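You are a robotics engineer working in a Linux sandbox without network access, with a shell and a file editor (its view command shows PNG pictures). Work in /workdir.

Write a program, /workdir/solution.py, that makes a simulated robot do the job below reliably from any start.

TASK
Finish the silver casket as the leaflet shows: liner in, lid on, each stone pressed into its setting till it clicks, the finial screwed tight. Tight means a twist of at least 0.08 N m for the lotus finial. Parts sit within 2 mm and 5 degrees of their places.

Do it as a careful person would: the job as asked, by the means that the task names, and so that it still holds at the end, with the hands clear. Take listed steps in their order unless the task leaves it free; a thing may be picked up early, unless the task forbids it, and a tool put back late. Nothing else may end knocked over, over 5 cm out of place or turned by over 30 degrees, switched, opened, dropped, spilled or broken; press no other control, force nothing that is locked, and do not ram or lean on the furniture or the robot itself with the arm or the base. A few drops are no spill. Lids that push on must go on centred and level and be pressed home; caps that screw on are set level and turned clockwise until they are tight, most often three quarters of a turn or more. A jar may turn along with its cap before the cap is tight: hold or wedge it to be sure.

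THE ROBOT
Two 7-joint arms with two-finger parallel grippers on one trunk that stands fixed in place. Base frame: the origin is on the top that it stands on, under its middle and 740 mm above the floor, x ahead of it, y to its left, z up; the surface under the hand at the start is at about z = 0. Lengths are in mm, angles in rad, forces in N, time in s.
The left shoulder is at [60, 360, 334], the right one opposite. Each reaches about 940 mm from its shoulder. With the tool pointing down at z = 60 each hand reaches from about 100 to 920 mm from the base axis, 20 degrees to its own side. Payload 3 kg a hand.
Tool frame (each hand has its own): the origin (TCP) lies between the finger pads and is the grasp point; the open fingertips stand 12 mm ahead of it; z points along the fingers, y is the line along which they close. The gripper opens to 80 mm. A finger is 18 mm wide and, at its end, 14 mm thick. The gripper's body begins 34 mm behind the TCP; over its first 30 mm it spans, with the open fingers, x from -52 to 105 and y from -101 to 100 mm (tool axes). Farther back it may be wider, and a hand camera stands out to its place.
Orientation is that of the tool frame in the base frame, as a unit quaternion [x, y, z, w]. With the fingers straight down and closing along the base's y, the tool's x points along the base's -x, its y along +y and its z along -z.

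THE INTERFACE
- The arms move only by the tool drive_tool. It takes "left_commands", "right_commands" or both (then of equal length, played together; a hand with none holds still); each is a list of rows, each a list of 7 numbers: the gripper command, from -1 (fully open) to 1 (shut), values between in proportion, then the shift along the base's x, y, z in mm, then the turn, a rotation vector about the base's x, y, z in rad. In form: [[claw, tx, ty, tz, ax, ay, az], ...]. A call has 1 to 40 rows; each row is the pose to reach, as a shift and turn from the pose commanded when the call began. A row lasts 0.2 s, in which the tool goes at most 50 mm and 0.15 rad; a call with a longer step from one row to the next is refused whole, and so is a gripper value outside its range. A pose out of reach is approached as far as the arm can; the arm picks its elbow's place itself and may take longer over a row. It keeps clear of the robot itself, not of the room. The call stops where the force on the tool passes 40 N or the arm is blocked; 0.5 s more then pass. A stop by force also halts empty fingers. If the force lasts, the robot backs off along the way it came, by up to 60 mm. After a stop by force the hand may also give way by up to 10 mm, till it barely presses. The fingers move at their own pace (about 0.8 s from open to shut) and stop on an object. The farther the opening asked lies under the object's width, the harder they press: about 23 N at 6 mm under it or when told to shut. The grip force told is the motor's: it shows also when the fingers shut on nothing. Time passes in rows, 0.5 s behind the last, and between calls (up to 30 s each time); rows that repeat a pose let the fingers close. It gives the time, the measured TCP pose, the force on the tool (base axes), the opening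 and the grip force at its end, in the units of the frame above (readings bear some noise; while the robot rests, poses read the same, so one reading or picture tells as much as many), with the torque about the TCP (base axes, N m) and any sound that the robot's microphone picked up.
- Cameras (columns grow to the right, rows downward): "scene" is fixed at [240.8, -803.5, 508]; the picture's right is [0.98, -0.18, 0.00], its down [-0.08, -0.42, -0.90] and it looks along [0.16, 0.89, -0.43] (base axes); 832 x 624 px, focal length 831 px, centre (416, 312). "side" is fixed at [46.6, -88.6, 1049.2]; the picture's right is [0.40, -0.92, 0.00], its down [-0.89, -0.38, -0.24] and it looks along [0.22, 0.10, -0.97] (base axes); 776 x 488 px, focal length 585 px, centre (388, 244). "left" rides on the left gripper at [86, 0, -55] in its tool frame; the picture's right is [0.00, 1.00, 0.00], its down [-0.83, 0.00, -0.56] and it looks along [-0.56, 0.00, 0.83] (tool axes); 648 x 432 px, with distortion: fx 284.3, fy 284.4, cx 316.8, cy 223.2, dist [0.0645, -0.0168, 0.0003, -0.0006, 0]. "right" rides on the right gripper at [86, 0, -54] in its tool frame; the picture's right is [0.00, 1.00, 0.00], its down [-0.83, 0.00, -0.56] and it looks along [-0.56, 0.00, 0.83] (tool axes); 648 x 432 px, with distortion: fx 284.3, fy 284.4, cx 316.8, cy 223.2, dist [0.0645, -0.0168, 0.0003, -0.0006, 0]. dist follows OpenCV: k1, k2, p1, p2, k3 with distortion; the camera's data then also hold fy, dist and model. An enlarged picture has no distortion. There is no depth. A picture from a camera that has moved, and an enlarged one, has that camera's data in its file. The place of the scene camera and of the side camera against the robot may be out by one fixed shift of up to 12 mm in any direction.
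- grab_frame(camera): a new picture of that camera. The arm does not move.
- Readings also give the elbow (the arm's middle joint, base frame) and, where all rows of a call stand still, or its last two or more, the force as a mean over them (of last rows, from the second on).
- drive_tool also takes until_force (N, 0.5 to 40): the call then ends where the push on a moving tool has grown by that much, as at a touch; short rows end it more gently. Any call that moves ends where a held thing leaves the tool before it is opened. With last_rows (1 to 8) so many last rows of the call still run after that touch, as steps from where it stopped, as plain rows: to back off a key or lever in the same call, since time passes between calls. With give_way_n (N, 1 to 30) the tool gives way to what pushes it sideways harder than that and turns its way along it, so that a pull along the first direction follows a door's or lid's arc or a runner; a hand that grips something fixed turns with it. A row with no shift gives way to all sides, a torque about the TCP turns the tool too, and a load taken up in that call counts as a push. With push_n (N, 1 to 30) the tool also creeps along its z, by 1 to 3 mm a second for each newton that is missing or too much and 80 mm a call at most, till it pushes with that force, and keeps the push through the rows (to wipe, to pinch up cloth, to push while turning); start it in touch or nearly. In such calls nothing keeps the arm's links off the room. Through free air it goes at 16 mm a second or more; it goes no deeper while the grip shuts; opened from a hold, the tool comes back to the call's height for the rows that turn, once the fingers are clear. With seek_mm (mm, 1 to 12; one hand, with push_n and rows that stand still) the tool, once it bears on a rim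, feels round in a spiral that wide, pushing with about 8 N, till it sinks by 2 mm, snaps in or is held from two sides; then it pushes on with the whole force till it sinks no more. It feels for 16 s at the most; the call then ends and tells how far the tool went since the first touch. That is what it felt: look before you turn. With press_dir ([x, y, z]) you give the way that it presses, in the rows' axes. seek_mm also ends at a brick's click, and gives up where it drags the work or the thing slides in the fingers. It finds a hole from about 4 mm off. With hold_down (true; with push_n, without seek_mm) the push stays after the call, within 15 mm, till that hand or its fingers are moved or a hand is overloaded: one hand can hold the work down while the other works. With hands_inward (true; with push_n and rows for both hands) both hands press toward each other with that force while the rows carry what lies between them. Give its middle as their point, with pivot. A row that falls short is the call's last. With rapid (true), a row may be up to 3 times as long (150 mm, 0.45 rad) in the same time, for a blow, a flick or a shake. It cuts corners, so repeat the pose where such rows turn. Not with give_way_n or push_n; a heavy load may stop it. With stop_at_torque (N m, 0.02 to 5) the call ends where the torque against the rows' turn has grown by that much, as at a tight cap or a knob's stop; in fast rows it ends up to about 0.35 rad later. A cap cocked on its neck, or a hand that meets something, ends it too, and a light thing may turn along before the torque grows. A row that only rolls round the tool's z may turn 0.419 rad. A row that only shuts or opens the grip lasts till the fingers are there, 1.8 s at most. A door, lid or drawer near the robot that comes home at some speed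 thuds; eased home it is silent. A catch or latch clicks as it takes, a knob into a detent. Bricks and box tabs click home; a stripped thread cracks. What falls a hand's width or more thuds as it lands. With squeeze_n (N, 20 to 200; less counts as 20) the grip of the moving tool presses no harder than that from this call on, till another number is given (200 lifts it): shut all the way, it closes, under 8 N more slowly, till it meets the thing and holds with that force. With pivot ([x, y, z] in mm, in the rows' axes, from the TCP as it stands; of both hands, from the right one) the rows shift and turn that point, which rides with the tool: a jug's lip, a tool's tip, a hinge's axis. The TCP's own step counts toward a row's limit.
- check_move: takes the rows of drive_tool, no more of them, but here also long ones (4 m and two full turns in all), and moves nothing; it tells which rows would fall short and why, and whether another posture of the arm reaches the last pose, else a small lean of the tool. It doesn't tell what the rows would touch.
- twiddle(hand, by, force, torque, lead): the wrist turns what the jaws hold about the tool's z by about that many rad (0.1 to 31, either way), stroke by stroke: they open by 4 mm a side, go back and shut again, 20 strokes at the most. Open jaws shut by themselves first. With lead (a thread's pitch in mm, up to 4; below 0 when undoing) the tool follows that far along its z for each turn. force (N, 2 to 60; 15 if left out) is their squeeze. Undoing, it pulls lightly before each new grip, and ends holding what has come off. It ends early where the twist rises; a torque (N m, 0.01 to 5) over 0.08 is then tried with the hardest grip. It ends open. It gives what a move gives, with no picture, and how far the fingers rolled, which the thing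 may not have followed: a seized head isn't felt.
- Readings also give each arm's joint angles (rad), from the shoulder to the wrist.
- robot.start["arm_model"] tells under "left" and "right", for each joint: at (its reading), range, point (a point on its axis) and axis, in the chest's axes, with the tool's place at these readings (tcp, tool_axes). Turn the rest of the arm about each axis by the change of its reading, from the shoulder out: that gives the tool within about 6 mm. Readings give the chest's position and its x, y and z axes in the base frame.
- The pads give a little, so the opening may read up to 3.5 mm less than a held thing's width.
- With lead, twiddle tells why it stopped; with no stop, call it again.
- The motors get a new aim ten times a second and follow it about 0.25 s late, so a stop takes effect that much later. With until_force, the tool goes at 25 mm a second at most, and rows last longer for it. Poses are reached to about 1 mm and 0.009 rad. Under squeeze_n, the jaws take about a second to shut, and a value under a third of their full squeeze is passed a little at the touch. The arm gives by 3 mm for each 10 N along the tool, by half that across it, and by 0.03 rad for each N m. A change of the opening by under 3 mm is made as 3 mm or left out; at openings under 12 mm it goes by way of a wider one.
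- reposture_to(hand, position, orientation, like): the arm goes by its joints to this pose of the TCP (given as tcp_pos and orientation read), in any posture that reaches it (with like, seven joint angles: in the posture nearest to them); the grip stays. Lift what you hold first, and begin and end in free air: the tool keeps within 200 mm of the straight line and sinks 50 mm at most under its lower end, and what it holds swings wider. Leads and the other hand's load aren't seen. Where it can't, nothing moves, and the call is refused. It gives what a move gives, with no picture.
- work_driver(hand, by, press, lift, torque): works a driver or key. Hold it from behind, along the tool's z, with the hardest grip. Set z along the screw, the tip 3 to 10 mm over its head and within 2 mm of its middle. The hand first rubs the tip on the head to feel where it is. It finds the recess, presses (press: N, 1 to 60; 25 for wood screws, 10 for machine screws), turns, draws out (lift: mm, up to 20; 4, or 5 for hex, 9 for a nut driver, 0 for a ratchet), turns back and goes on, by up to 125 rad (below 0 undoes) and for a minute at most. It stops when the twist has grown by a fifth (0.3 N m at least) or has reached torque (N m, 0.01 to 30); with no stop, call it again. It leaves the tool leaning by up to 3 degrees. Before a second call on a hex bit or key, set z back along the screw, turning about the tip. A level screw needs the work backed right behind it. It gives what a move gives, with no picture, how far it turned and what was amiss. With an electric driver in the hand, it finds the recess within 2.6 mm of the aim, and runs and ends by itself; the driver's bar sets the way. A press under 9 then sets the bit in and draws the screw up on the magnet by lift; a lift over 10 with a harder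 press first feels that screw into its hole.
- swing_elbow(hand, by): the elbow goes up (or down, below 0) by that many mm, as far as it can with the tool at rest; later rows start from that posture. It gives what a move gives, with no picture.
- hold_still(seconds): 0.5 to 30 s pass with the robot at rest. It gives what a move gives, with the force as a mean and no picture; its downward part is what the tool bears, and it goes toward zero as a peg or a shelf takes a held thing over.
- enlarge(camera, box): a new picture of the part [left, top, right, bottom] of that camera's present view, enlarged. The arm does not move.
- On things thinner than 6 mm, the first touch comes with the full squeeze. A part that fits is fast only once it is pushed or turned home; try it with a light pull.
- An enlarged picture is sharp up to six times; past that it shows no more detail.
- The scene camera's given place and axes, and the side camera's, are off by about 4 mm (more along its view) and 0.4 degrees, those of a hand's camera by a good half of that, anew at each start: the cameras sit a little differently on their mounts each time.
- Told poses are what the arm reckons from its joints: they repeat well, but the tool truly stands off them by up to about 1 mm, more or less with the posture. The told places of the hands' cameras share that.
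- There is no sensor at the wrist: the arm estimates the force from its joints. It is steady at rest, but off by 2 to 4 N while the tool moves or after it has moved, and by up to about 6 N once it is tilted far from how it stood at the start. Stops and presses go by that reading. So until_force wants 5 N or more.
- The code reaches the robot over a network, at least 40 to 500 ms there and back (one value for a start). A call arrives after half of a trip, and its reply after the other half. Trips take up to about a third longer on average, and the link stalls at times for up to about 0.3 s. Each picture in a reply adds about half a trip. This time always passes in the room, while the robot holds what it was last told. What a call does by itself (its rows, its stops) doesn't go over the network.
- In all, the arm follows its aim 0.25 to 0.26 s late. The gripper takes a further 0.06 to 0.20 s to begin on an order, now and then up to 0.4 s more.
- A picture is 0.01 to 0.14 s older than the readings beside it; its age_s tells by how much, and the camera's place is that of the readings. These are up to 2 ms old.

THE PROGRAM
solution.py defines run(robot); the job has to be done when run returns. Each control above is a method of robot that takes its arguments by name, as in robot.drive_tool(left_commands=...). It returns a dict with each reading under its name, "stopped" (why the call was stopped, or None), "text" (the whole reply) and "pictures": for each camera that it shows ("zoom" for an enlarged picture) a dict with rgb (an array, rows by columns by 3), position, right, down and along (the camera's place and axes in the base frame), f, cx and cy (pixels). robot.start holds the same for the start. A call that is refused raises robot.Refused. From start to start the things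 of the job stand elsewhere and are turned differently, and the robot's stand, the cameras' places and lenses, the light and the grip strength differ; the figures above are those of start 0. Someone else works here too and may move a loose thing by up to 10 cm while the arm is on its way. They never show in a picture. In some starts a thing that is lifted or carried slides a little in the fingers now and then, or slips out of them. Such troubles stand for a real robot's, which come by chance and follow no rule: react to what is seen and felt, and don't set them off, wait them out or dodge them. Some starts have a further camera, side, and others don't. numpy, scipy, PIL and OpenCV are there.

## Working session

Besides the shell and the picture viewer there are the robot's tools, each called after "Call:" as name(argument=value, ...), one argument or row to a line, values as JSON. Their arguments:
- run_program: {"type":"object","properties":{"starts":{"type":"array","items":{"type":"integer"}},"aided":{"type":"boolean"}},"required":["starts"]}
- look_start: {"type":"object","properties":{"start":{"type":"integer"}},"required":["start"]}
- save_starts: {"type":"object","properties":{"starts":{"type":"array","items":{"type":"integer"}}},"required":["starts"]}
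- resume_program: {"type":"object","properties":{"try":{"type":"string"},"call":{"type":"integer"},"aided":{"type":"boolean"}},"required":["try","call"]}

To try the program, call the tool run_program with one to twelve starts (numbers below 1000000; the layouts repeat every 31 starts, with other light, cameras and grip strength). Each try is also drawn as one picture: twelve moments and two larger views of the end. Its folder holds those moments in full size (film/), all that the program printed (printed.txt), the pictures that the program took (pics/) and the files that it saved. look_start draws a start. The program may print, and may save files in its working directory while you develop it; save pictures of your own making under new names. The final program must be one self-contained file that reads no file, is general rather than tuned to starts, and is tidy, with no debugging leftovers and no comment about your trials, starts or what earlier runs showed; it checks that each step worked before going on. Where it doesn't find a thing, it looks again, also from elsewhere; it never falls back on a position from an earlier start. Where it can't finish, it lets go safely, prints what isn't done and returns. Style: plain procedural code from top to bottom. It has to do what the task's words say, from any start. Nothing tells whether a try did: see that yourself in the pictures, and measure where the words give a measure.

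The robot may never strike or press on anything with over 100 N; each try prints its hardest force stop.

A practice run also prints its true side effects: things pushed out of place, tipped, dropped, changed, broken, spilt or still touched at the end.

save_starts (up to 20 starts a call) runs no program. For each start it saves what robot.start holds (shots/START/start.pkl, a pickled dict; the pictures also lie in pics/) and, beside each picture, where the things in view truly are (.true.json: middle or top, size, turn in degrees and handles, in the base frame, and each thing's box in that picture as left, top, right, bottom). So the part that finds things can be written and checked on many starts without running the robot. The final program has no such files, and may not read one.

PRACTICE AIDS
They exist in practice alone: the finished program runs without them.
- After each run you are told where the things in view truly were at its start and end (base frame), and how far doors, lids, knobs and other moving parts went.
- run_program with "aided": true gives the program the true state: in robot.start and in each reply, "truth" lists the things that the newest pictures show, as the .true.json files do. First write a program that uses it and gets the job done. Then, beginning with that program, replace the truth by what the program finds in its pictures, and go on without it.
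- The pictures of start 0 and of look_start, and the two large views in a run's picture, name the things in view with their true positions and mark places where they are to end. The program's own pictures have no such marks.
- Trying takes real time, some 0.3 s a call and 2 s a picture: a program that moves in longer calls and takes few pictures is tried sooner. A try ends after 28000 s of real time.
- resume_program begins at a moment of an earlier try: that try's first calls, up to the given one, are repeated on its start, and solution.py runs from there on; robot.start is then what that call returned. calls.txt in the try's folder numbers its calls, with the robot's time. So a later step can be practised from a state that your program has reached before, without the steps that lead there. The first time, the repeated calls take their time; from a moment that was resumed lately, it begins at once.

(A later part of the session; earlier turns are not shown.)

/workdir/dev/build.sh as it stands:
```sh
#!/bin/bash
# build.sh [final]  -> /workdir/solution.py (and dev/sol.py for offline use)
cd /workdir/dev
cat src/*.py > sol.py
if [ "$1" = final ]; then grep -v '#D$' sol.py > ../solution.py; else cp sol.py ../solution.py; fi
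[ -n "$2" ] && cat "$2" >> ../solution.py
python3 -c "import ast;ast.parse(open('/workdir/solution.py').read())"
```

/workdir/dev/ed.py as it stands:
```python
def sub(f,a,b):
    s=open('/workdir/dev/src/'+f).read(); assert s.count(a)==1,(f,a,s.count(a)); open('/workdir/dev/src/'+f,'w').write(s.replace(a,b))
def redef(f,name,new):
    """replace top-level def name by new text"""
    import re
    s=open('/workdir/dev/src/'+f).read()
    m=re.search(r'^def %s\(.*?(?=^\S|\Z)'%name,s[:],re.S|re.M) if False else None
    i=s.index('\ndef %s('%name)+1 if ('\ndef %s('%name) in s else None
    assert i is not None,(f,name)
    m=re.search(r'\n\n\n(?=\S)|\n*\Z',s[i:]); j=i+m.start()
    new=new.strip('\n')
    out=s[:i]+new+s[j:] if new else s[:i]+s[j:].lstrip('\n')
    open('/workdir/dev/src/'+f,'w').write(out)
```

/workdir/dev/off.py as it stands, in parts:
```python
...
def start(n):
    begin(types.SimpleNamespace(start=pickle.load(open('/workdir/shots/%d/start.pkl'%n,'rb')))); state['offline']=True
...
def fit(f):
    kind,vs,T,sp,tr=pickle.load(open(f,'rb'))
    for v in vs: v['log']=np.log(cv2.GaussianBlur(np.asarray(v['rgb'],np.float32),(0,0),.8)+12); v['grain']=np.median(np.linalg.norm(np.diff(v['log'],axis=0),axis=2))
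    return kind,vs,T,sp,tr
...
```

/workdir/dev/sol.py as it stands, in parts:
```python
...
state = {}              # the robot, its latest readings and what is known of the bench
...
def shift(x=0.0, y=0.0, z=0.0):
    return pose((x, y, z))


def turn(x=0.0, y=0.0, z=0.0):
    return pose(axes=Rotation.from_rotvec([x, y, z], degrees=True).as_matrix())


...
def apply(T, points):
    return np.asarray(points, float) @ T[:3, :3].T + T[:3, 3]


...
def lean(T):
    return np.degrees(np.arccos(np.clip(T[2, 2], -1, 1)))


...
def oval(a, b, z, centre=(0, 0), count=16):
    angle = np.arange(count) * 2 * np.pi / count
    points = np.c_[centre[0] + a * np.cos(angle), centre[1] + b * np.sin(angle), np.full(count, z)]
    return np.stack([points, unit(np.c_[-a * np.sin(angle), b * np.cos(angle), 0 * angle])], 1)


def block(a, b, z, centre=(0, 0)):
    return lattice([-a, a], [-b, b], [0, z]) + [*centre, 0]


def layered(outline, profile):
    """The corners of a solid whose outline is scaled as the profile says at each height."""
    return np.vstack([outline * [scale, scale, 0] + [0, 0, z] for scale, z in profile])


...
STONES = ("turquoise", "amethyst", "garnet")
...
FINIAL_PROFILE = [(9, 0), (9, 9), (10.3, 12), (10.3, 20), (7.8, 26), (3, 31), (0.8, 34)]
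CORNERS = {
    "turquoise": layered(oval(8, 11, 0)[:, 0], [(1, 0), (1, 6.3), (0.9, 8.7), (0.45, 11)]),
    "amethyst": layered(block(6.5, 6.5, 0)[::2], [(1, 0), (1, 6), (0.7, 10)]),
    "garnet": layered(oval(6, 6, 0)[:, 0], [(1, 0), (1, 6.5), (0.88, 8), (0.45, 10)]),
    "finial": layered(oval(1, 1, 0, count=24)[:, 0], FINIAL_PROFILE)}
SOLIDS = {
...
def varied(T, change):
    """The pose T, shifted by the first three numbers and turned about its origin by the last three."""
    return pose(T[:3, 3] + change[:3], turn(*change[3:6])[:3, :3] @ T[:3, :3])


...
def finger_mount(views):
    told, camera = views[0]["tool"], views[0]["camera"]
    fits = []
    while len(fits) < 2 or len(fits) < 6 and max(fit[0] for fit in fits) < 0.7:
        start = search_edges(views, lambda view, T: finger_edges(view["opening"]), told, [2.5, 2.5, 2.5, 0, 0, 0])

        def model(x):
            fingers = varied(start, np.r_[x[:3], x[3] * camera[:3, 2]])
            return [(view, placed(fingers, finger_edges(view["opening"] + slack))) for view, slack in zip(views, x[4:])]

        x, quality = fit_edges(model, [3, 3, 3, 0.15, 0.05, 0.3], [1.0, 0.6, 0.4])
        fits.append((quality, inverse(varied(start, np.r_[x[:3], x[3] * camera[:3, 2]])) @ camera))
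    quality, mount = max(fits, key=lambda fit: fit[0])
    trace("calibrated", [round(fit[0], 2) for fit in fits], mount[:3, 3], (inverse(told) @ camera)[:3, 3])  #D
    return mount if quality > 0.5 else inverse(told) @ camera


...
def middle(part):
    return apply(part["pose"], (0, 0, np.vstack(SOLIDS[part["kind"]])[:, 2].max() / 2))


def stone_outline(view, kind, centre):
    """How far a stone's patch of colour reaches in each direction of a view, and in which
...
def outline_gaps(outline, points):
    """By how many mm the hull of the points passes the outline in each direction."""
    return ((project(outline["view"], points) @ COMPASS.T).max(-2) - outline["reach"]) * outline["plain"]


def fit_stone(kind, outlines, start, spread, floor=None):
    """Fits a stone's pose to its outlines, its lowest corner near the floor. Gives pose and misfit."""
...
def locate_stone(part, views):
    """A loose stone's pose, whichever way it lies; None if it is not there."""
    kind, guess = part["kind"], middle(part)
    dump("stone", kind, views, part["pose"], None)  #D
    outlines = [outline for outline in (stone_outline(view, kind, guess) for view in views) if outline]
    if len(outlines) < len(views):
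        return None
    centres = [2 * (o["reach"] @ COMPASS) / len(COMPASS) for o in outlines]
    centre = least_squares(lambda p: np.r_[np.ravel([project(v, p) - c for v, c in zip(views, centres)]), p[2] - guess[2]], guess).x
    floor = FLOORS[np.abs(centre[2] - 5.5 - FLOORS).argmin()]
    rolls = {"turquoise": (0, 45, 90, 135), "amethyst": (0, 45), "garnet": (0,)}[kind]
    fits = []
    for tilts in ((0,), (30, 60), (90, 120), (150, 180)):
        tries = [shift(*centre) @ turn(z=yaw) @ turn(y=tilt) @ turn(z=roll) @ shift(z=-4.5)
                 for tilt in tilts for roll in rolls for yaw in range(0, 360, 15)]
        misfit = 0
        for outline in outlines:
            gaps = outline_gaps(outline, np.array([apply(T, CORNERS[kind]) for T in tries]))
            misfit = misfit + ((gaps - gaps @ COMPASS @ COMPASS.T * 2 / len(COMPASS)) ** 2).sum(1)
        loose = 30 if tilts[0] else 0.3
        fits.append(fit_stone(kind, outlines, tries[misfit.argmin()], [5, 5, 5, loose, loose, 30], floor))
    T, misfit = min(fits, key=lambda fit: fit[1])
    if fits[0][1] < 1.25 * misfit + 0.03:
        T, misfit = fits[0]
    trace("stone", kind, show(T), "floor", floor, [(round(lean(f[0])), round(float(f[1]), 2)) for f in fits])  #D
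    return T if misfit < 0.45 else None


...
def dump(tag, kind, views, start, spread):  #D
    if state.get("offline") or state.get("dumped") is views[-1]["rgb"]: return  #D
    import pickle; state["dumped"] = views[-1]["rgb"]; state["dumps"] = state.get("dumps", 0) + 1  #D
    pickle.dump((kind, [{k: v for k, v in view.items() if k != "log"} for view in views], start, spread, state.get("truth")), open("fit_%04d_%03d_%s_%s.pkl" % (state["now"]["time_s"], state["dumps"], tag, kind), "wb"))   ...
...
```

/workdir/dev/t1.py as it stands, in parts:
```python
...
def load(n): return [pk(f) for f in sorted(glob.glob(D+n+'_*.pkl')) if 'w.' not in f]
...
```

View /workdir/v/a.png

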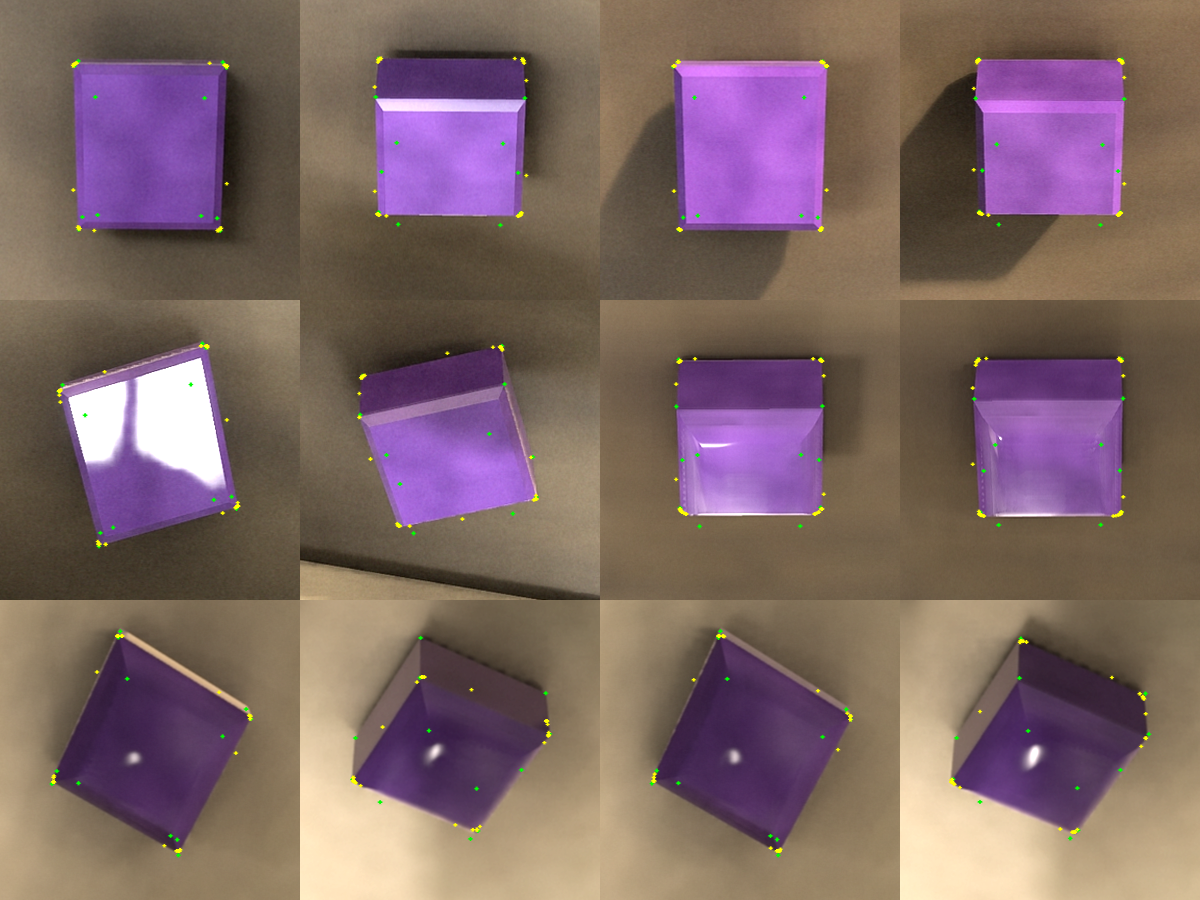

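```bash
cd /workdir/dev && cat > t_shape.py <<'E'
from off import *
import sol,sys; sol.dump=lambda *a: None; sol.trace=lambda *a: None
from scipy.sparse import lil_matrix
start(13); kind=sys.argv[1]; D=[]
for f in sorted(glob.glob('/workdir/runs/02[68]*/fit_*_stone_%s*'%kind)):
    _,vs,T,sp,tr=fit(f); p=dict(kind=kind,pose=T)
    t=min((t for t in tr if kind in t['name']),key=lambda t:np.linalg.norm(t['centre']-middle(p)),default=None)
    if t is None or np.linalg.norm(t['centre']-middle(p))>8 or len(vs)<2 or t['centre'][2]>7: continue
    O=[stone_outline(v,kind,middle(p)) for v in vs]
    if None in O: continue
    if t['tilt'] not in (0,180): continue
    H=CORNERS[kind][:,2].max()
    U=shift(*t['centre'])@turn(z=t['yaw'])@turn(y=t['tilt'])@shift(z=-H/2)
    U,m=fit_stone(kind,O,U,[5,5,5,.1,.1,30])
    for o in O: o['view']={k:v for k,v in o['view'].items() if k not in ('log','rgb','free')}
    D.append((O,U,t['tilt'],m))
print(len(D),'dumps',sum(d[2]==180 for d in D),'upside down; median misfit',np.median([d[3] for d in D]))
D=[d for d in D if d[2]==180]+[d for d in D if d[2]==0][::max(1,len(D)//45)]
base={'amethyst':block(6.5,6.5,0)[::2],'garnet':oval(6,6,0)[:,0],'turquoise':oval(8,11,0)[:,0]}[kind]; H=CORNERS[kind][:,2].max()
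def shape(s): return layered(base,[(s[0],0),(1,s[1]),(1,s[2]),(s[3],H-2.2),(s[4],H-1),(s[5],H)])
s0=np.array([.86,1,6,.85,.68,.4])
def res(x):
    C=shape(x[:6]); out=[(x[:6]-s0)/[.3,1,2,.3,.3,.3]]
    for k,(O,U,_,_) in enumerate(D):
        y=x[6+5*k:11+5*k]; P=apply(varied(U,np.r_[y[:3],0,0,y[3]]),C)
        out.append(np.r_[np.arcsinh(np.concatenate([outline_gaps(o,P)+y[4]*(o['plain']>0) for o in O])/.1),y[4]/.05])
    return np.concatenate(out)
n=6+5*len(D); S=lil_matrix((6+97*len(D),n)); S[:,:6]=1
for k in range(len(D)): S[6+97*k:103+97*k,6+5*k:11+5*k]=1
r=least_squares(res,np.r_[s0,np.zeros(n-6)],jac_sparsity=S,max_nfev=40,x_scale=np.r_[.1,1,1,.1,.1,.1,np.tile([1,1,1,5,.3],len(D))])
Y=r.x[6:].reshape(-1,5); print(kind,r.x[:6],'rms',np.sqrt(np.mean(r.fun**2))*.1,'offset',np.median(Y[:,4]),'dz',np.median(Y[:,2]),'z',np.median([D[k][1][2,3]+Y[k,2] for k in range(len(D)) if D[k][2]==0]))
E
(python3 t_shape.py amethyst; python3 t_shape.py turquoise) > /tmp/a.txt 2>&1 & python3 t_shape.py garnet; wait; cat /tmp/a.txt
```

```text
45 dumps 0 upside down; median misfit 0.1327436101376229
garnet [0.88 0.63 7.1  0.93 0.74 0.4 ] rms 0.09376536641875934 offset -0.03192923440448301 dz -0.3271957971429462 z -0.16419375872900746
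74 dumps 23 upside down; median misfit 0.13609511987152567
amethyst [0.92 0.74 6.94 0.93 0.73 0.4 ] rms 0.07633066478025403 offset -0.011024524393620543 dz -0.46932055214660634 z -0.13079766812484572
51 dumps 0 upside down; median misfit 0.10424288587648974
turquoise [0.89 0.45 6.34 0.92 0.75 0.4 ] rms 0.08445904525866522 offset -0.05963504340289215 dz -0.40661297535110724 z -0.06802337679571474
```

```bash
cd /workdir/dev && python3 - <<'E'
from ed import *
sub('05_parts.py','''CORNERS = {
    "turquoise": layered(oval(8, 11, 0)[:, 0], [(1, 0), (1, 6.3), (0.9, 8.7), (0.45, 11)]),
    "amethyst": layered(block(6.5, 6.5, 0)[::2], [(1, 0), (1, 6), (0.7, 10)]),
    "garnet": layered(oval(6, 6, 0)[:, 0], [(1, 0), (1, 6.5), (0.88, 8), (0.45, 10)]),
''','''STONE_PROFILE = np.array([(0.89, 0), (1, 0.7), (1, 6.9), (0.93, 7.8), (0.74, 9), (0.4, 10)])
CORNERS = {
    "turquoise": layered(oval(8, 11, 0)[:, 0], STONE_PROFILE * (1, 1.1)),
    "amethyst": layered(block(6.5, 6.5, 0)[::2], STONE_PROFILE),
    "garnet": layered(oval(6, 6, 0)[:, 0], STONE_PROFILE),
''')
sub('55_measure.py','''    fits = []
    for tilts in ((0,), (30, 60), (90, 120), (150, 180)):
''','''    fits = []
    for tilts in ((0,), (180,), (90,), (20, 45, 70), (115, 140, 160)):      # three ways to rest, and leaning
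''')
sub('55_measure.py','''        loose = 30 if tilts[0] else 0.3
        fits.append(fit_stone(kind, outlines, tries[misfit.argmin()], [5, 5, 5, loose, loose, 30], floor))
    T, misfit = min(fits, key=lambda fit: fit[1])
    if fits[0][1] < 1.25 * misfit + 0.03:
        T, misfit = fits[0]
''','''        loose = 30 if len(tilts) > 1 else 1.5 if tilts[0] else 0.3
        fits.append(fit_stone(kind, outlines, tries[misfit.argmin()], [5, 5, 5, loose, loose, 30], floor))
    T, misfit = fits[np.argmin(np.array([fit[1] + 0.03 for fit in fits]) * (1, 1.15, 1.25, 1.6, 1.6))]
    state["last fits"] = fits  #D
''')
E
./build.sh dev; cat > t_all.py <<'E'
from off import *
import sol,sys; sol.dump=lambda *a: None; sol.trace=lambda *a: None
start(13); out=[]; k=int(sys.argv[1])
for f in sorted(glob.glob('/workdir/runs/0[23]*/fit_*_stone_*'))[k::2]:
    kind,vs,T,sp,tr=fit(f); p=dict(kind=kind,pose=T)
    t=min((t for t in tr or [] if kind in t['name']),key=lambda t:np.linalg.norm(t['centre']-middle(p)),default=None)
    if t is None or np.linalg.norm(t['centre']-middle(p))>15: continue
    state['last fits']=[]; R=locate_stone(p,vs)
    out.append((f[14:-4],kind,len(vs),t,R,[(lean(a),b) for a,b in state['last fits']]))
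pickle.dump(out,open('/tmp/all%d.pkl'%k,'wb'))
E
cat > t_all2.py <<'E'
from off import *
import collections
D=sum([pickle.load(open('/tmp/all%d.pkl'%k,'rb')) for k in (0,1)],[]); print(len(D),collections.Counter((d[1][0],d[3]['tilt']) for d in D))
for kind in STONES:
    for z in (0,1):
        m=[min(b for a,b in d[5]) for d in D if d[1]==kind and d[5] and (d[3]['centre'][2]>11)==z]; print(kind,z,len(m),np.percentile(m,[50,90,100]) if m else '')
for f,kind,n,t,R,fits in sorted(D,key=lambda d:d[0]):
    if R is None or abs(lean(R)-t['tilt'])>8 or (t['tilt']==0 and fits[0][1]>.2): print(f[:24],kind[:4],n,'z',t['centre'][2],'tilt',t['tilt'],'->',None if R is None else round(lean(R)),' '.join('%d:%.2f'%x for x in fits))
E
time (python3 t_all.py 0 & python3 t_all.py 1; wait); python3 t_all2.py
```

```text
239 Counter({('a', 0): 76, ('t', 0): 73, ('g', 0): 61, ('a', 180): 23, ('g', 19): 4, ('g', 94): 2})
turquoise 0 57 [0.13 0.16 0.21]
turquoise 1 16 [0.3  0.35 0.39]
amethyst 0 91 [0.09 0.13 0.22]
amethyst 1 8 [0.15 0.28 0.29]
garnet 0 55 [0.11 0.15 0.23]
garnet 1 12 [0.18 0.24 0.25]
026_start2/fit_0757_033_ garn 2 z 13.0 tilt 0 -> 0 0:0.21 178:0.24 89:0.30 9:0.17 171:0.21
026_start4/fit_0451_017_ turq 2 z 14.0 tilt 0 -> 0 0:0.29 177:0.32 89:0.43 69:0.40 112:0.40
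026_start4/fit_0465_018_ turq 2 z 14.0 tilt 0 -> 0 0:0.33 177:0.35 90:0.43 89:0.42 123:0.41
026_start5/fit_0426_016_ turq 2 z 14.0 tilt 0 -> 0 0:0.28 178:0.32 90:0.42 10:0.25 169:0.29
026_start5/fit_0433_017_ turq 2 z 14.0 tilt 0 -> 0 0:0.30 178:0.34 89:0.45 46:0.42 123:0.42
026_start7/fit_0487_017_ turq 2 z 14.0 tilt 0 -> 0 0:0.30 178:0.35 89:0.46 63:0.45 117:0.44
026_start7/fit_0494_018_ turq 2 z 14.0 tilt 0 -> 0 0:0.30 179:0.36 89:0.48 44:0.45 128:0.45
026_start7/fit_0997_044_ garn 2 z 5.0 tilt 0 -> 0 0:0.29 179:0.29 89:0.32 23:0.24 155:0.23
026_start7/fit_1338_056_ garn 2 z 62.0 tilt 19 -> 0 0:0.33 178:0.33 89:0.31 46:0.26 132:0.24
026_start7/fit_1347_057_ garn 2 z 62.0 tilt 19 -> 0 0:0.24 178:0.25 89:0.26 12:0.18 155:0.24
026_start7/fit_1354_058_ garn 2 z 62.0 tilt 19 -> 0 0:0.32 178:0.32 89:0.31 47:0.24 132:0.22
026_start7/fit_1363_059_ garn 2 z 62.0 tilt 19 -> 0 0:0.25 178:0.27 89:0.28 22:0.25 154:0.26
028_start13/fit_0290_009 turq 2 z 14.0 tilt 0 -> 0 0:0.29 177:0.32 89:0.42 71:0.40 113:0.38
028_start13/fit_0298_010 turq 2 z 14.0 tilt 0 -> 0 0:0.29 177:0.32 88:0.42 12:0.23 166:0.28
028_start13/fit_0649_026 amet 2 z 5.0 tilt 180 -> 0 0:0.12 179:0.11 86:0.49 3:0.11 177:0.11
028_start13/fit_0674_028 amet 2 z 5.0 tilt 180 -> 0 0:0.12 179:0.11 88:0.39 0:0.12 179:0.12
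028_start13/fit_0708_030 amet 2 z 5.0 tilt 180 -> 0 0:0.12 179:0.11 87:0.43 0:0.13 179:0.11
028_start13/fit_0723_031 amet 2 z 5.0 tilt 180 -> 0 0:0.15 179:0.13 86:0.45 3:0.14 176:0.12
028_start13/fit_0950_037 amet 2 z 5.0 tilt 180 -> 0 0:0.14 178:0.12 86:0.41 7:0.08 175:0.09
028_start15/fit_0258_011 turq 2 z 14.0 tilt 0 -> 0 0:0.23 177:0.26 89:0.47 43:0.34 136:0.35
028_start15/fit_0406_020 turq 2 z 14.0 tilt 0 -> 0 0:0.32 177:0.36 89:0.44 77:0.42 107:0.42
028_start15/fit_1225_070 garn 2 z 13.0 tilt 0 -> 0 0:0.21 178:0.23 89:0.31 8:0.17 173:0.21
028_start17/fit_0392_014 turq 2 z 6.0 tilt 0 -> 0 0:0.22 178:0.27 88:0.42 6:0.19 173:0.26
028_start21/fit_0260_009 turq 2 z 6.0 tilt 0 -> 0 0:0.21 177:0.23 89:0.44 41:0.30 137:0.31
028_start21/fit_0383_016 turq 2 z 14.0 tilt 0 -> 0 0:0.35 177:0.37 89:0.41 77:0.41 111:0.40
028_start21/fit_0532_022 turq 2 z 14.0 tilt 0 -> 0 0:0.36 179:0.39 89:0.42 71:0.39 110:0.41
028_start21/fit_0573_023 turq 2 z 14.0 tilt 0 -> 0 0:0.34 177:0.37 89:0.43 68:0.43 113:0.41
028_start21/fit_0696_029 turq 2 z 14.0 tilt 0 -> 0 0:0.40 178:0.42 89:0.41 64:0.40 114:0.39
028_start21/fit_1226_052 garn 2 z 13.0 tilt 0 -> 0 0:0.20 179:0.23 89:0.32 4:0.19 175:0.22
028_start8/fit_0848_033_ amet 2 z 5.0 tilt 0 -> 0 0:0.23 179:0.25 91:0.42 13:0.22 151:0.24
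028_start8/fit_0969_035_ amet 2 z 13.0 tilt 0 -> 0 0:0.35 179:0.36 90:0.49 35:0.28 145:0.28
028_start8/fit_0977_036_ amet 2 z 13.0 tilt 0 -> 0 0:0.31 179:0.32 88:0.48 18:0.29 156:0.29
028_start9/fit_0295_014_ turq 2 z 14.0 tilt 0 -> 0 0:0.26 178:0.29 89:0.44 42:0.37 118:0.40
028_start9/fit_0305_015_ turq 2 z 14.0 tilt 0 -> 0 0:0.24 178:0.28 88:0.44 39:0.36 137:0.37
028_start9/fit_1465_069_ garn 2 z 5.0 tilt 0 -> 0 0:0.23 178:0.23 89:0.30 12:0.18 167:0.18
real	0m23.156s
user	0m45.529s
sys	0m0.260s
```

```bash
cd /workdir; ls; wc -l dev/src/*.py
```

```text
dev
list.txt
pics
plot_layouts.py
runs
shots
solution.py
start0
tools_list.py
v
   87 dev/src/00_head.py
   60 dev/src/05_parts.py
   81 dev/src/10_kin.py
   96 dev/src/20_room.py
  248 dev/src/30_move.py
   65 dev/src/40_see.py
  135 dev/src/45_fit.py
  186 dev/src/50_survey.py
  173 dev/src/55_measure.py
  167 dev/src/60_plan.py
  123 dev/src/70_handle.py
  201 dev/src/80_assemble.py
   67 dev/src/90_main.py
   21 dev/src/99_trace.py
 1710 total
```

```bash
cd /workdir; cat dev/src/00_head.py dev/src/05_parts.py dev/src/10_kin.py dev/src/20_room.py
```

```text
"""Finish the silver casket: liner in, lid on, stones pressed home, finial screwed tight.

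Lengths are in mm and angles in degrees (joint angles in rad). Poses are 4x4 matrices.
A part's own frame has its origin in the middle of its underside and z up.
"""
import cv2
import numpy as np
from scipy.optimize import least_squares
from scipy.spatial.transform import Rotation

HANDS = ("left", "right")
SIDE = {"left": 1, "right": -1}
FINGERTIP = 12.0        # how far the fingertips stand ahead of the grasp point
TRANSITS = (150, 200, 270, 360)     # heights of the grasp point on the way from place to place
EXITS = [(0, 0)] + [(far * np.cos(way), far * np.sin(way))      # level shifts on the way up from a tight place
                    for far in (60, 120, 200) for way in np.radians((0, 40, -40, 80, -80))]

state = {}              # the robot, its latest readings and what is known of the bench


class Stuck(Exception):
    """The job cannot go on."""


class Slipped(Exception):
    """The held part has left the fingers."""


# ---------------------------------------------------------------- geometry

def pose(position=(0, 0, 0), axes=np.eye(3)):
    T = np.eye(4)
    T[:3, :3], T[:3, 3] = axes, position
    return T


def shift(x=0.0, y=0.0, z=0.0):
    return pose((x, y, z))


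def turn(x=0.0, y=0.0, z=0.0):
    return pose(axes=Rotation.from_rotvec([x, y, z], degrees=True).as_matrix())


def inverse(T):
    return pose(-T[:3, :3].T @ T[:3, 3], T[:3, :3].T)


def apply(T, points):
    return np.asarray(points, float) @ T[:3, :3].T + T[:3, 3]


def unit(v):
    return v / (np.linalg.norm(v, axis=-1, keepdims=True) + 1e-12)


def downward(yaw, tilt=0.0):
    """A tool that points down, leaning toward the heading yaw by tilt (camera side up)."""
    return turn(z=yaw) @ turn(y=180 + tilt)


def heading(T):
    return np.degrees(np.arctan2(T[1, 0], T[0, 0]))


def lean(T):
    return np.degrees(np.arccos(np.clip(T[2, 2], -1, 1)))


def difference(A, B):
    """The shift and the rotation vector (rad) that take pose A to pose B."""
    return B[:3, 3] - A[:3, 3], Rotation.from_matrix(B[:3, :3] @ A[:3, :3].T).as_rotvec()


def apart(A, B):
    step, spin = difference(A, B)
    return np.linalg.norm(step), np.degrees(np.linalg.norm(spin))


def at_height(T, z):
    return shift(z=z - T[2, 3]) @ T


def lattice(xs, ys, zs):
    return np.stack(np.meshgrid(xs, ys, zs, indexing="ij"), -1).reshape(-1, 3).astype(float)


# ---------------------------------------------------------------- the parts' shapes
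# Edges are arrays of points, each with the direction of the edge there.

def rectangle(a, b, z, centre=(0, 0), spacing=3.0):
    corners = np.array([[a, b, z], [-a, b, z], [-a, -b, z], [a, -b, z]], float) + [*centre, 0]
    return np.vstack([line(p, q, spacing) for p, q in zip(corners, np.roll(corners, -1, 0))])


def line(p, q, spacing=3.0):
    p, q = np.array(p, float), np.array(q, float)
    count = max(2, round(np.linalg.norm(q - p) / spacing))
    share = (np.arange(count)[:, None] + 0.5) / count
    return np.stack([p + share * (q - p), np.tile(unit(q - p), (count, 1))], 1)


def oval(a, b, z, centre=(0, 0), count=16):
    angle = np.arange(count) * 2 * np.pi / count
    points = np.c_[centre[0] + a * np.cos(angle), centre[1] + b * np.sin(angle), np.full(count, z)]
    return np.stack([points, unit(np.c_[-a * np.sin(angle), b * np.cos(angle), 0 * angle])], 1)


def block(a, b, z, centre=(0, 0)):
    return lattice([-a, a], [-b, b], [0, z]) + [*centre, 0]


def layered(outline, profile):
    """The corners of a solid whose outline is scaled as the profile says at each height."""
    return np.vstack([outline * [scale, scale, 0] + [0, 0, z] for scale, z in profile])


LID_TOP = 10.0          # the lid's top face, over the lid's underside
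BOSS_TOP = 24.0
PITCH = 0.8             # of the stud on the boss, which the finial runs down by about six turns
STONES = ("turquoise", "amethyst", "garnet")
SETTINGS = {"turquoise": [(31, 0), (-31, 0)], "amethyst": [(0, 29), (0, -29)],
            "garnet": [(46, 29), (46, -29), (-46, 29), (-46, -29)]}
HUES = {"turquoise": (-1, 1, 0), "amethyst": (0, -1, 1), "garnet": (1, -1, 0)}   # weights of log RGB
FINIAL_PROFILE = [(9, 0), (9, 9), (10.3, 12), (10.3, 20), (7.8, 26), (3, 31), (0.8, 34)]
STONE_PROFILE = np.array([(0.89, 0), (1, 0.7), (1, 6.9), (0.93, 7.8), (0.74, 9), (0.4, 10)])
CORNERS = {
    "turquoise": layered(oval(8, 11, 0)[:, 0], STONE_PROFILE * (1, 1.1)),
    "amethyst": layered(block(6.5, 6.5, 0)[::2], STONE_PROFILE),
    "garnet": layered(oval(6, 6, 0)[:, 0], STONE_PROFILE),
    "finial": layered(oval(1, 1, 0, count=24)[:, 0], FINIAL_PROFILE)}
SOLIDS = {
    "casket": [block(77, 57, 12), block(59, 41, 52)],
    "liner": [block(54, 36, 28)],
    "lid": [block(59, 41, LID_TOP), block(7, 7, BOSS_TOP), block(2.5, 2.5, 32)]
    + [block(8, 8 + 4 * (kind == "turquoise"), LID_TOP + 3.4, at) for kind in STONES for at in SETTINGS[kind]],
    "board": [block(72.5, 80, 8)],
    **{kind: [corners] for kind, corners in CORNERS.items()}}
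EDGES = {
    "casket": np.vstack([rectangle(58, 40, 52), rectangle(54.7, 36.7, 50.7)]),
    "liner": np.vstack([rectangle(54, 36, 27), rectangle(51, 33, 27)] + [line((x, -31, 27.5), (x, 31, 27.5), 2) for x in (3, -3)]),
    "lid": np.vstack([rectangle(59, 41, LID_TOP - 1.05)]
                     + [rectangle(12.5, 7, LID_TOP, (x, y), 1.8) for x in (23.5, -23.5) for y in (29, -29)]),
    "board": rectangle(72.5, 80, 8)}
SKIRTS = {"liner": rectangle(54, 36, 2.4), "lid": rectangle(59, 41, 6)}   # seen from outside only


# ---------------------------------------------------------------- the arms' kinematics

def forward(hand, q):
    """Tool positions and axes, and each joint's point and axis, for rows of joint angles."""
    model = state["arms"][hand]
    R = np.tile(np.eye(3), (len(q), 1, 1))
    origin = np.tile(state["chest"], (len(q), 1))
    points, axes = [], []
    for j in range(7):
        axis, point = unit(np.array(model["axis"][j])), np.array(model["point"][j])
        points.append(R @ point + origin)
        axes.append(R @ axis)
        K = np.cross(np.eye(3), axis)
        angle = (q[:, j] - model["at"][j])[:, None, None]
        R = R @ (np.eye(3) + np.sin(angle) * K + (1 - np.cos(angle)) * (K @ K))
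        origin = points[-1] - R @ point
    return (R @ np.array(model["tcp"]) + origin, R @ np.array(model["tool_axes"]).T,
            np.stack(points, 1), np.stack(axes, 1))


def strain(hand, q):
    """How awkward postures are (near joint limits, twisted), and the gradient of that."""
    low, high = np.array(state["arms"][hand]["range"]).T
    under, over = np.exp((low - q) / 0.15), np.exp((q - high) / 0.15)
    twist = np.array([0, 0, 0.6, 0, 0.3, 0, 0])
    return (4 * (under + over) + twist * q * q).sum(1), 4 * (over - under) / 0.15 + 2 * twist * q


def solve_joints(hand, targets, q, rounds, relax=0.0):
    """Damped least squares from the rows of q to the targets; also tells which got there."""
    low, high = np.array(state["arms"][hand]["range"]).T
    for k in range(rounds):
        tcp, R, points, axes = forward(hand, q)
        spin = 0.5 * np.cross(R, targets[:, :3, :3], axis=1).sum(2)
        error = np.c_[(targets[:, :3, 3] - tcp) / 300, spin]
        J = np.concatenate([np.cross(axes, tcp[:, None] - points) / 300, axes], 2)
        drift = np.clip(-relax * (k < rounds - 5) * strain(hand, q)[1], -0.1, 0.1)
        wanted = error - (drift[:, None] @ J)[:, 0]
        normal = J.transpose(0, 2, 1) @ J + 3e-4 * np.eye(6)
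        step = drift + (J @ np.linalg.solve(normal, wanted[..., None]))[..., 0]
        step /= np.maximum(1, np.abs(step).max(1, keepdims=True) / 0.4)
        q = np.clip(q + step, low + 0.07, high - 0.07)
    facing = (R * targets[:, :3, :3]).sum((1, 2)) > 2
    return q, facing & (np.linalg.norm(error, axis=1) < 0.004)


def shoulder_gap(hand, q):
    """For each posture, how far the wrist stays from the other arm's shoulder."""
    wrist = forward(hand, q)[2][:, [4, 6]]
    return np.linalg.norm(wrist - state["chest"] - (60, -360 * SIDE[hand], 0), axis=2).min(1)


def trespass(hand, q):
    """A cost for postures that come near the other arm, or near one that was refused."""
    gap = shoulder_gap(hand, q)
    cost = np.where(gap < 230, np.inf, np.maximum(290 - gap, 0) / 20)
    for refused in state["refused"][hand]:
        cost += 6 * (np.abs(q - refused) < [0.2] * 6 + [0.6]).all(1)
    return cost


def postures(hand, targets):
    """For each tool pose the easiest posture that keeps the arm clear, and its cost."""
    low, high = np.array(state["arms"][hand]["range"]).T
    seeds = np.array([[0, 0.1, a, 2.4, b, 0.9, 0] for a in (0, -1, 1) for b in (0, -1.5, 1.5)])
    goals = np.repeat(np.array(targets), len(seeds), 0)
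    q = np.tile(seeds, (len(targets), 1))
    tcp, R, points, axes = forward(hand, q)
    have, want = (tcp - points[:, 0]) @ [1, 1j, 0], (goals[:, :3, 3] - points[:, 0]) @ [1, 1j, 0]
    q[:, 0] = axes[:, 0, 2] * np.angle(want / have)
    tcp, R, points, axes = forward(hand, q)
    roll = np.arctan2((goals[:, :3, 0] * np.cross(axes[:, 6], R[:, :, 0])).sum(1),
                      (goals[:, :3, 0] * R[:, :, 0]).sum(1))
    middle = (low[6] + high[6]) / 2
    q[:, 6] = (roll - middle + np.pi) % (2 * np.pi) + middle - np.pi
    q, reached = solve_joints(hand, goals, np.clip(q, low, high), 28, relax=0.15)
    cost = np.where(reached & (arm_clearance(hand, q) > 0), strain(hand, q)[0] + trespass(hand, q), np.inf)
    cost, q = cost.reshape(len(targets), -1), q.reshape(len(targets), -1, 7)
    return q[np.arange(len(q)), cost.argmin(1)], cost.min(1)


# ---------------------------------------------------------------- keeping clear of things

CELL = 2.0                                  # the bench is mapped in squares of this size
MAP_X, MAP_Y = np.meshgrid(np.arange(-200, 800, CELL), np.arange(-900, 900, CELL), indexing="ij")

HAND_BODY = np.vstack([
    lattice([-14, 0, 14], np.linspace(-100, 100, 19), [-34]),
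    lattice([-22, 22], np.linspace(-102, 102, 19), [-62, -110]),
    lattice([-52, -40, -29], [-22, -8, 8, 22], [-44, -66, -89]),
    *[lattice([x], [-17, 0, 17], [z]) for x, z in ((93, -47), (102, -60), (111, -73), (74, -61), (50, -85))],
    lattice([-60, 0, 60], [-60, 0, 60], [-108, -170])])


def finger_points(opening, shutting=False):
    """Points round the fingers, or round all that they sweep as they shut."""
    across = np.arange(opening / 2 + 14.5, 3 if shutting else opening / 2, -4.65)
    tip = lattice(np.linspace(-9, 9, 5), across, [FINGERTIP, 4, -6])
    root = lattice([-10, 0, 10], opening / 2 + np.array([14, 20, 26]), [-22])
    return np.vstack([tip, root, tip * [1, -1, 1], root * [1, -1, 1]])


def cells(points):
    """The map's row and column under each point."""
    i = np.rint((points[..., 0] - MAP_X[0, 0]) / CELL).astype(int)
    j = np.rint((points[..., 1] - MAP_Y[0, 0]) / CELL).astype(int)
    return i.clip(0, MAP_X.shape[0] - 1), j.clip(0, MAP_X.shape[1] - 1)


def disc(radius):
    steps = np.arange(-round(radius / CELL), round(radius / CELL) + 1) * CELL
    return (np.hypot(steps[:, None], steps) < radius + 0.9).astype(np.uint8)


def footprint(points):
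    """The map's squares under the convex hull of the points."""
    mask = np.zeros(MAP_X.shape, np.uint8)
    i, j = cells(points)
    cv2.fillConvexPoly(mask, cv2.convexHull(np.c_[j, i].astype(np.int32)), 1)
    return mask > 0


def robot_heights():
    """The heights of the robot's own fixed parts: camera post, its leaning pole, arm bases."""
    x, y = MAP_X, np.abs(MAP_Y)
    shoulder = np.hypot(np.maximum(x - 60, 0), y - 360)
    return np.max([
        45.0 * (np.hypot(x, y) < 52),
        62.0 * ((x < 36) & (y < 36)),
        116.0 * ((x < 70) & (y < 28)),
        (y < 22) * np.clip(115 + 3.7 * (20 - x), 0, 900),
        142.0 * (shoulder < 101),
        400.0 * (shoulder < 70)], 0).astype(np.float32)


def map_obstacles(without=None):
    """Maps the height of all that stands on the bench, grown by several margins."""
    heights = state["ground"].copy()
    for part in state["parts"]:
        if part is not without:
            for solid in SOLIDS[part["kind"]]:
                points = apply(part["pose"], solid)
                heights = np.maximum(heights, footprint(points) * np.float32(points[:, 2].max()))
    state["heights"] = {margin: cv2.dilate(heights, disc(margin)) for margin in (2, 4, 8)}
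    for margin in range(16, 89, 8):
        state["heights"][margin] = cv2.dilate(state["heights"][margin - 8], disc(8))


def clearance(tools, points, margin):
    """For each tool pose, how far the lowest of its points stays over the obstacles."""
    tools = np.array(tools)
    placed = points @ tools[:, :3, :3].transpose(0, 2, 1) + tools[:, None, :3, 3]
    return (placed[..., 2] - state["heights"][margin][cells(placed)]).min(1)


def crowding(tools, points, prices):
    """A cost for each tool pose: the prices of the margins within which its points come near a thing."""
    return sum(np.where(clearance(tools, points, margin) < spare, price, 0) for margin, spare, price in prices)


def body_crowding(tools):
    return crowding(tools, HAND_BODY, ((2, 2.5, np.inf), (4, 4, 3), (8, 6, 2), (16, 6, 1), (56, 6, 0.3)))


def finger_crowding(tools, opening, shutting=False):
    return crowding(tools, finger_points(opening, shutting), ((2, 0.3, np.inf), (8, 0.3, 1), (16, 0.3, 0.3)))


def arm_clearance(hand, q, margin=48):
    """For each posture, how far the forearm and the wrist stay over the obstacles."""
    points = forward(hand, q)[2]
    elbow, wrist, flange = points[:, 3], points[:, 4], points[:, 6]
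    balls = np.stack([flange] + [wrist + k * (elbow - wrist) for k in (-0.05, 0.1, 0.25, 0.4)], 1)
    spare = (balls[..., 2] - 56 - state["heights"][margin][cells(balls)]).min(1)
    return np.minimum(spare, elbow[:, 2] - 330)
```

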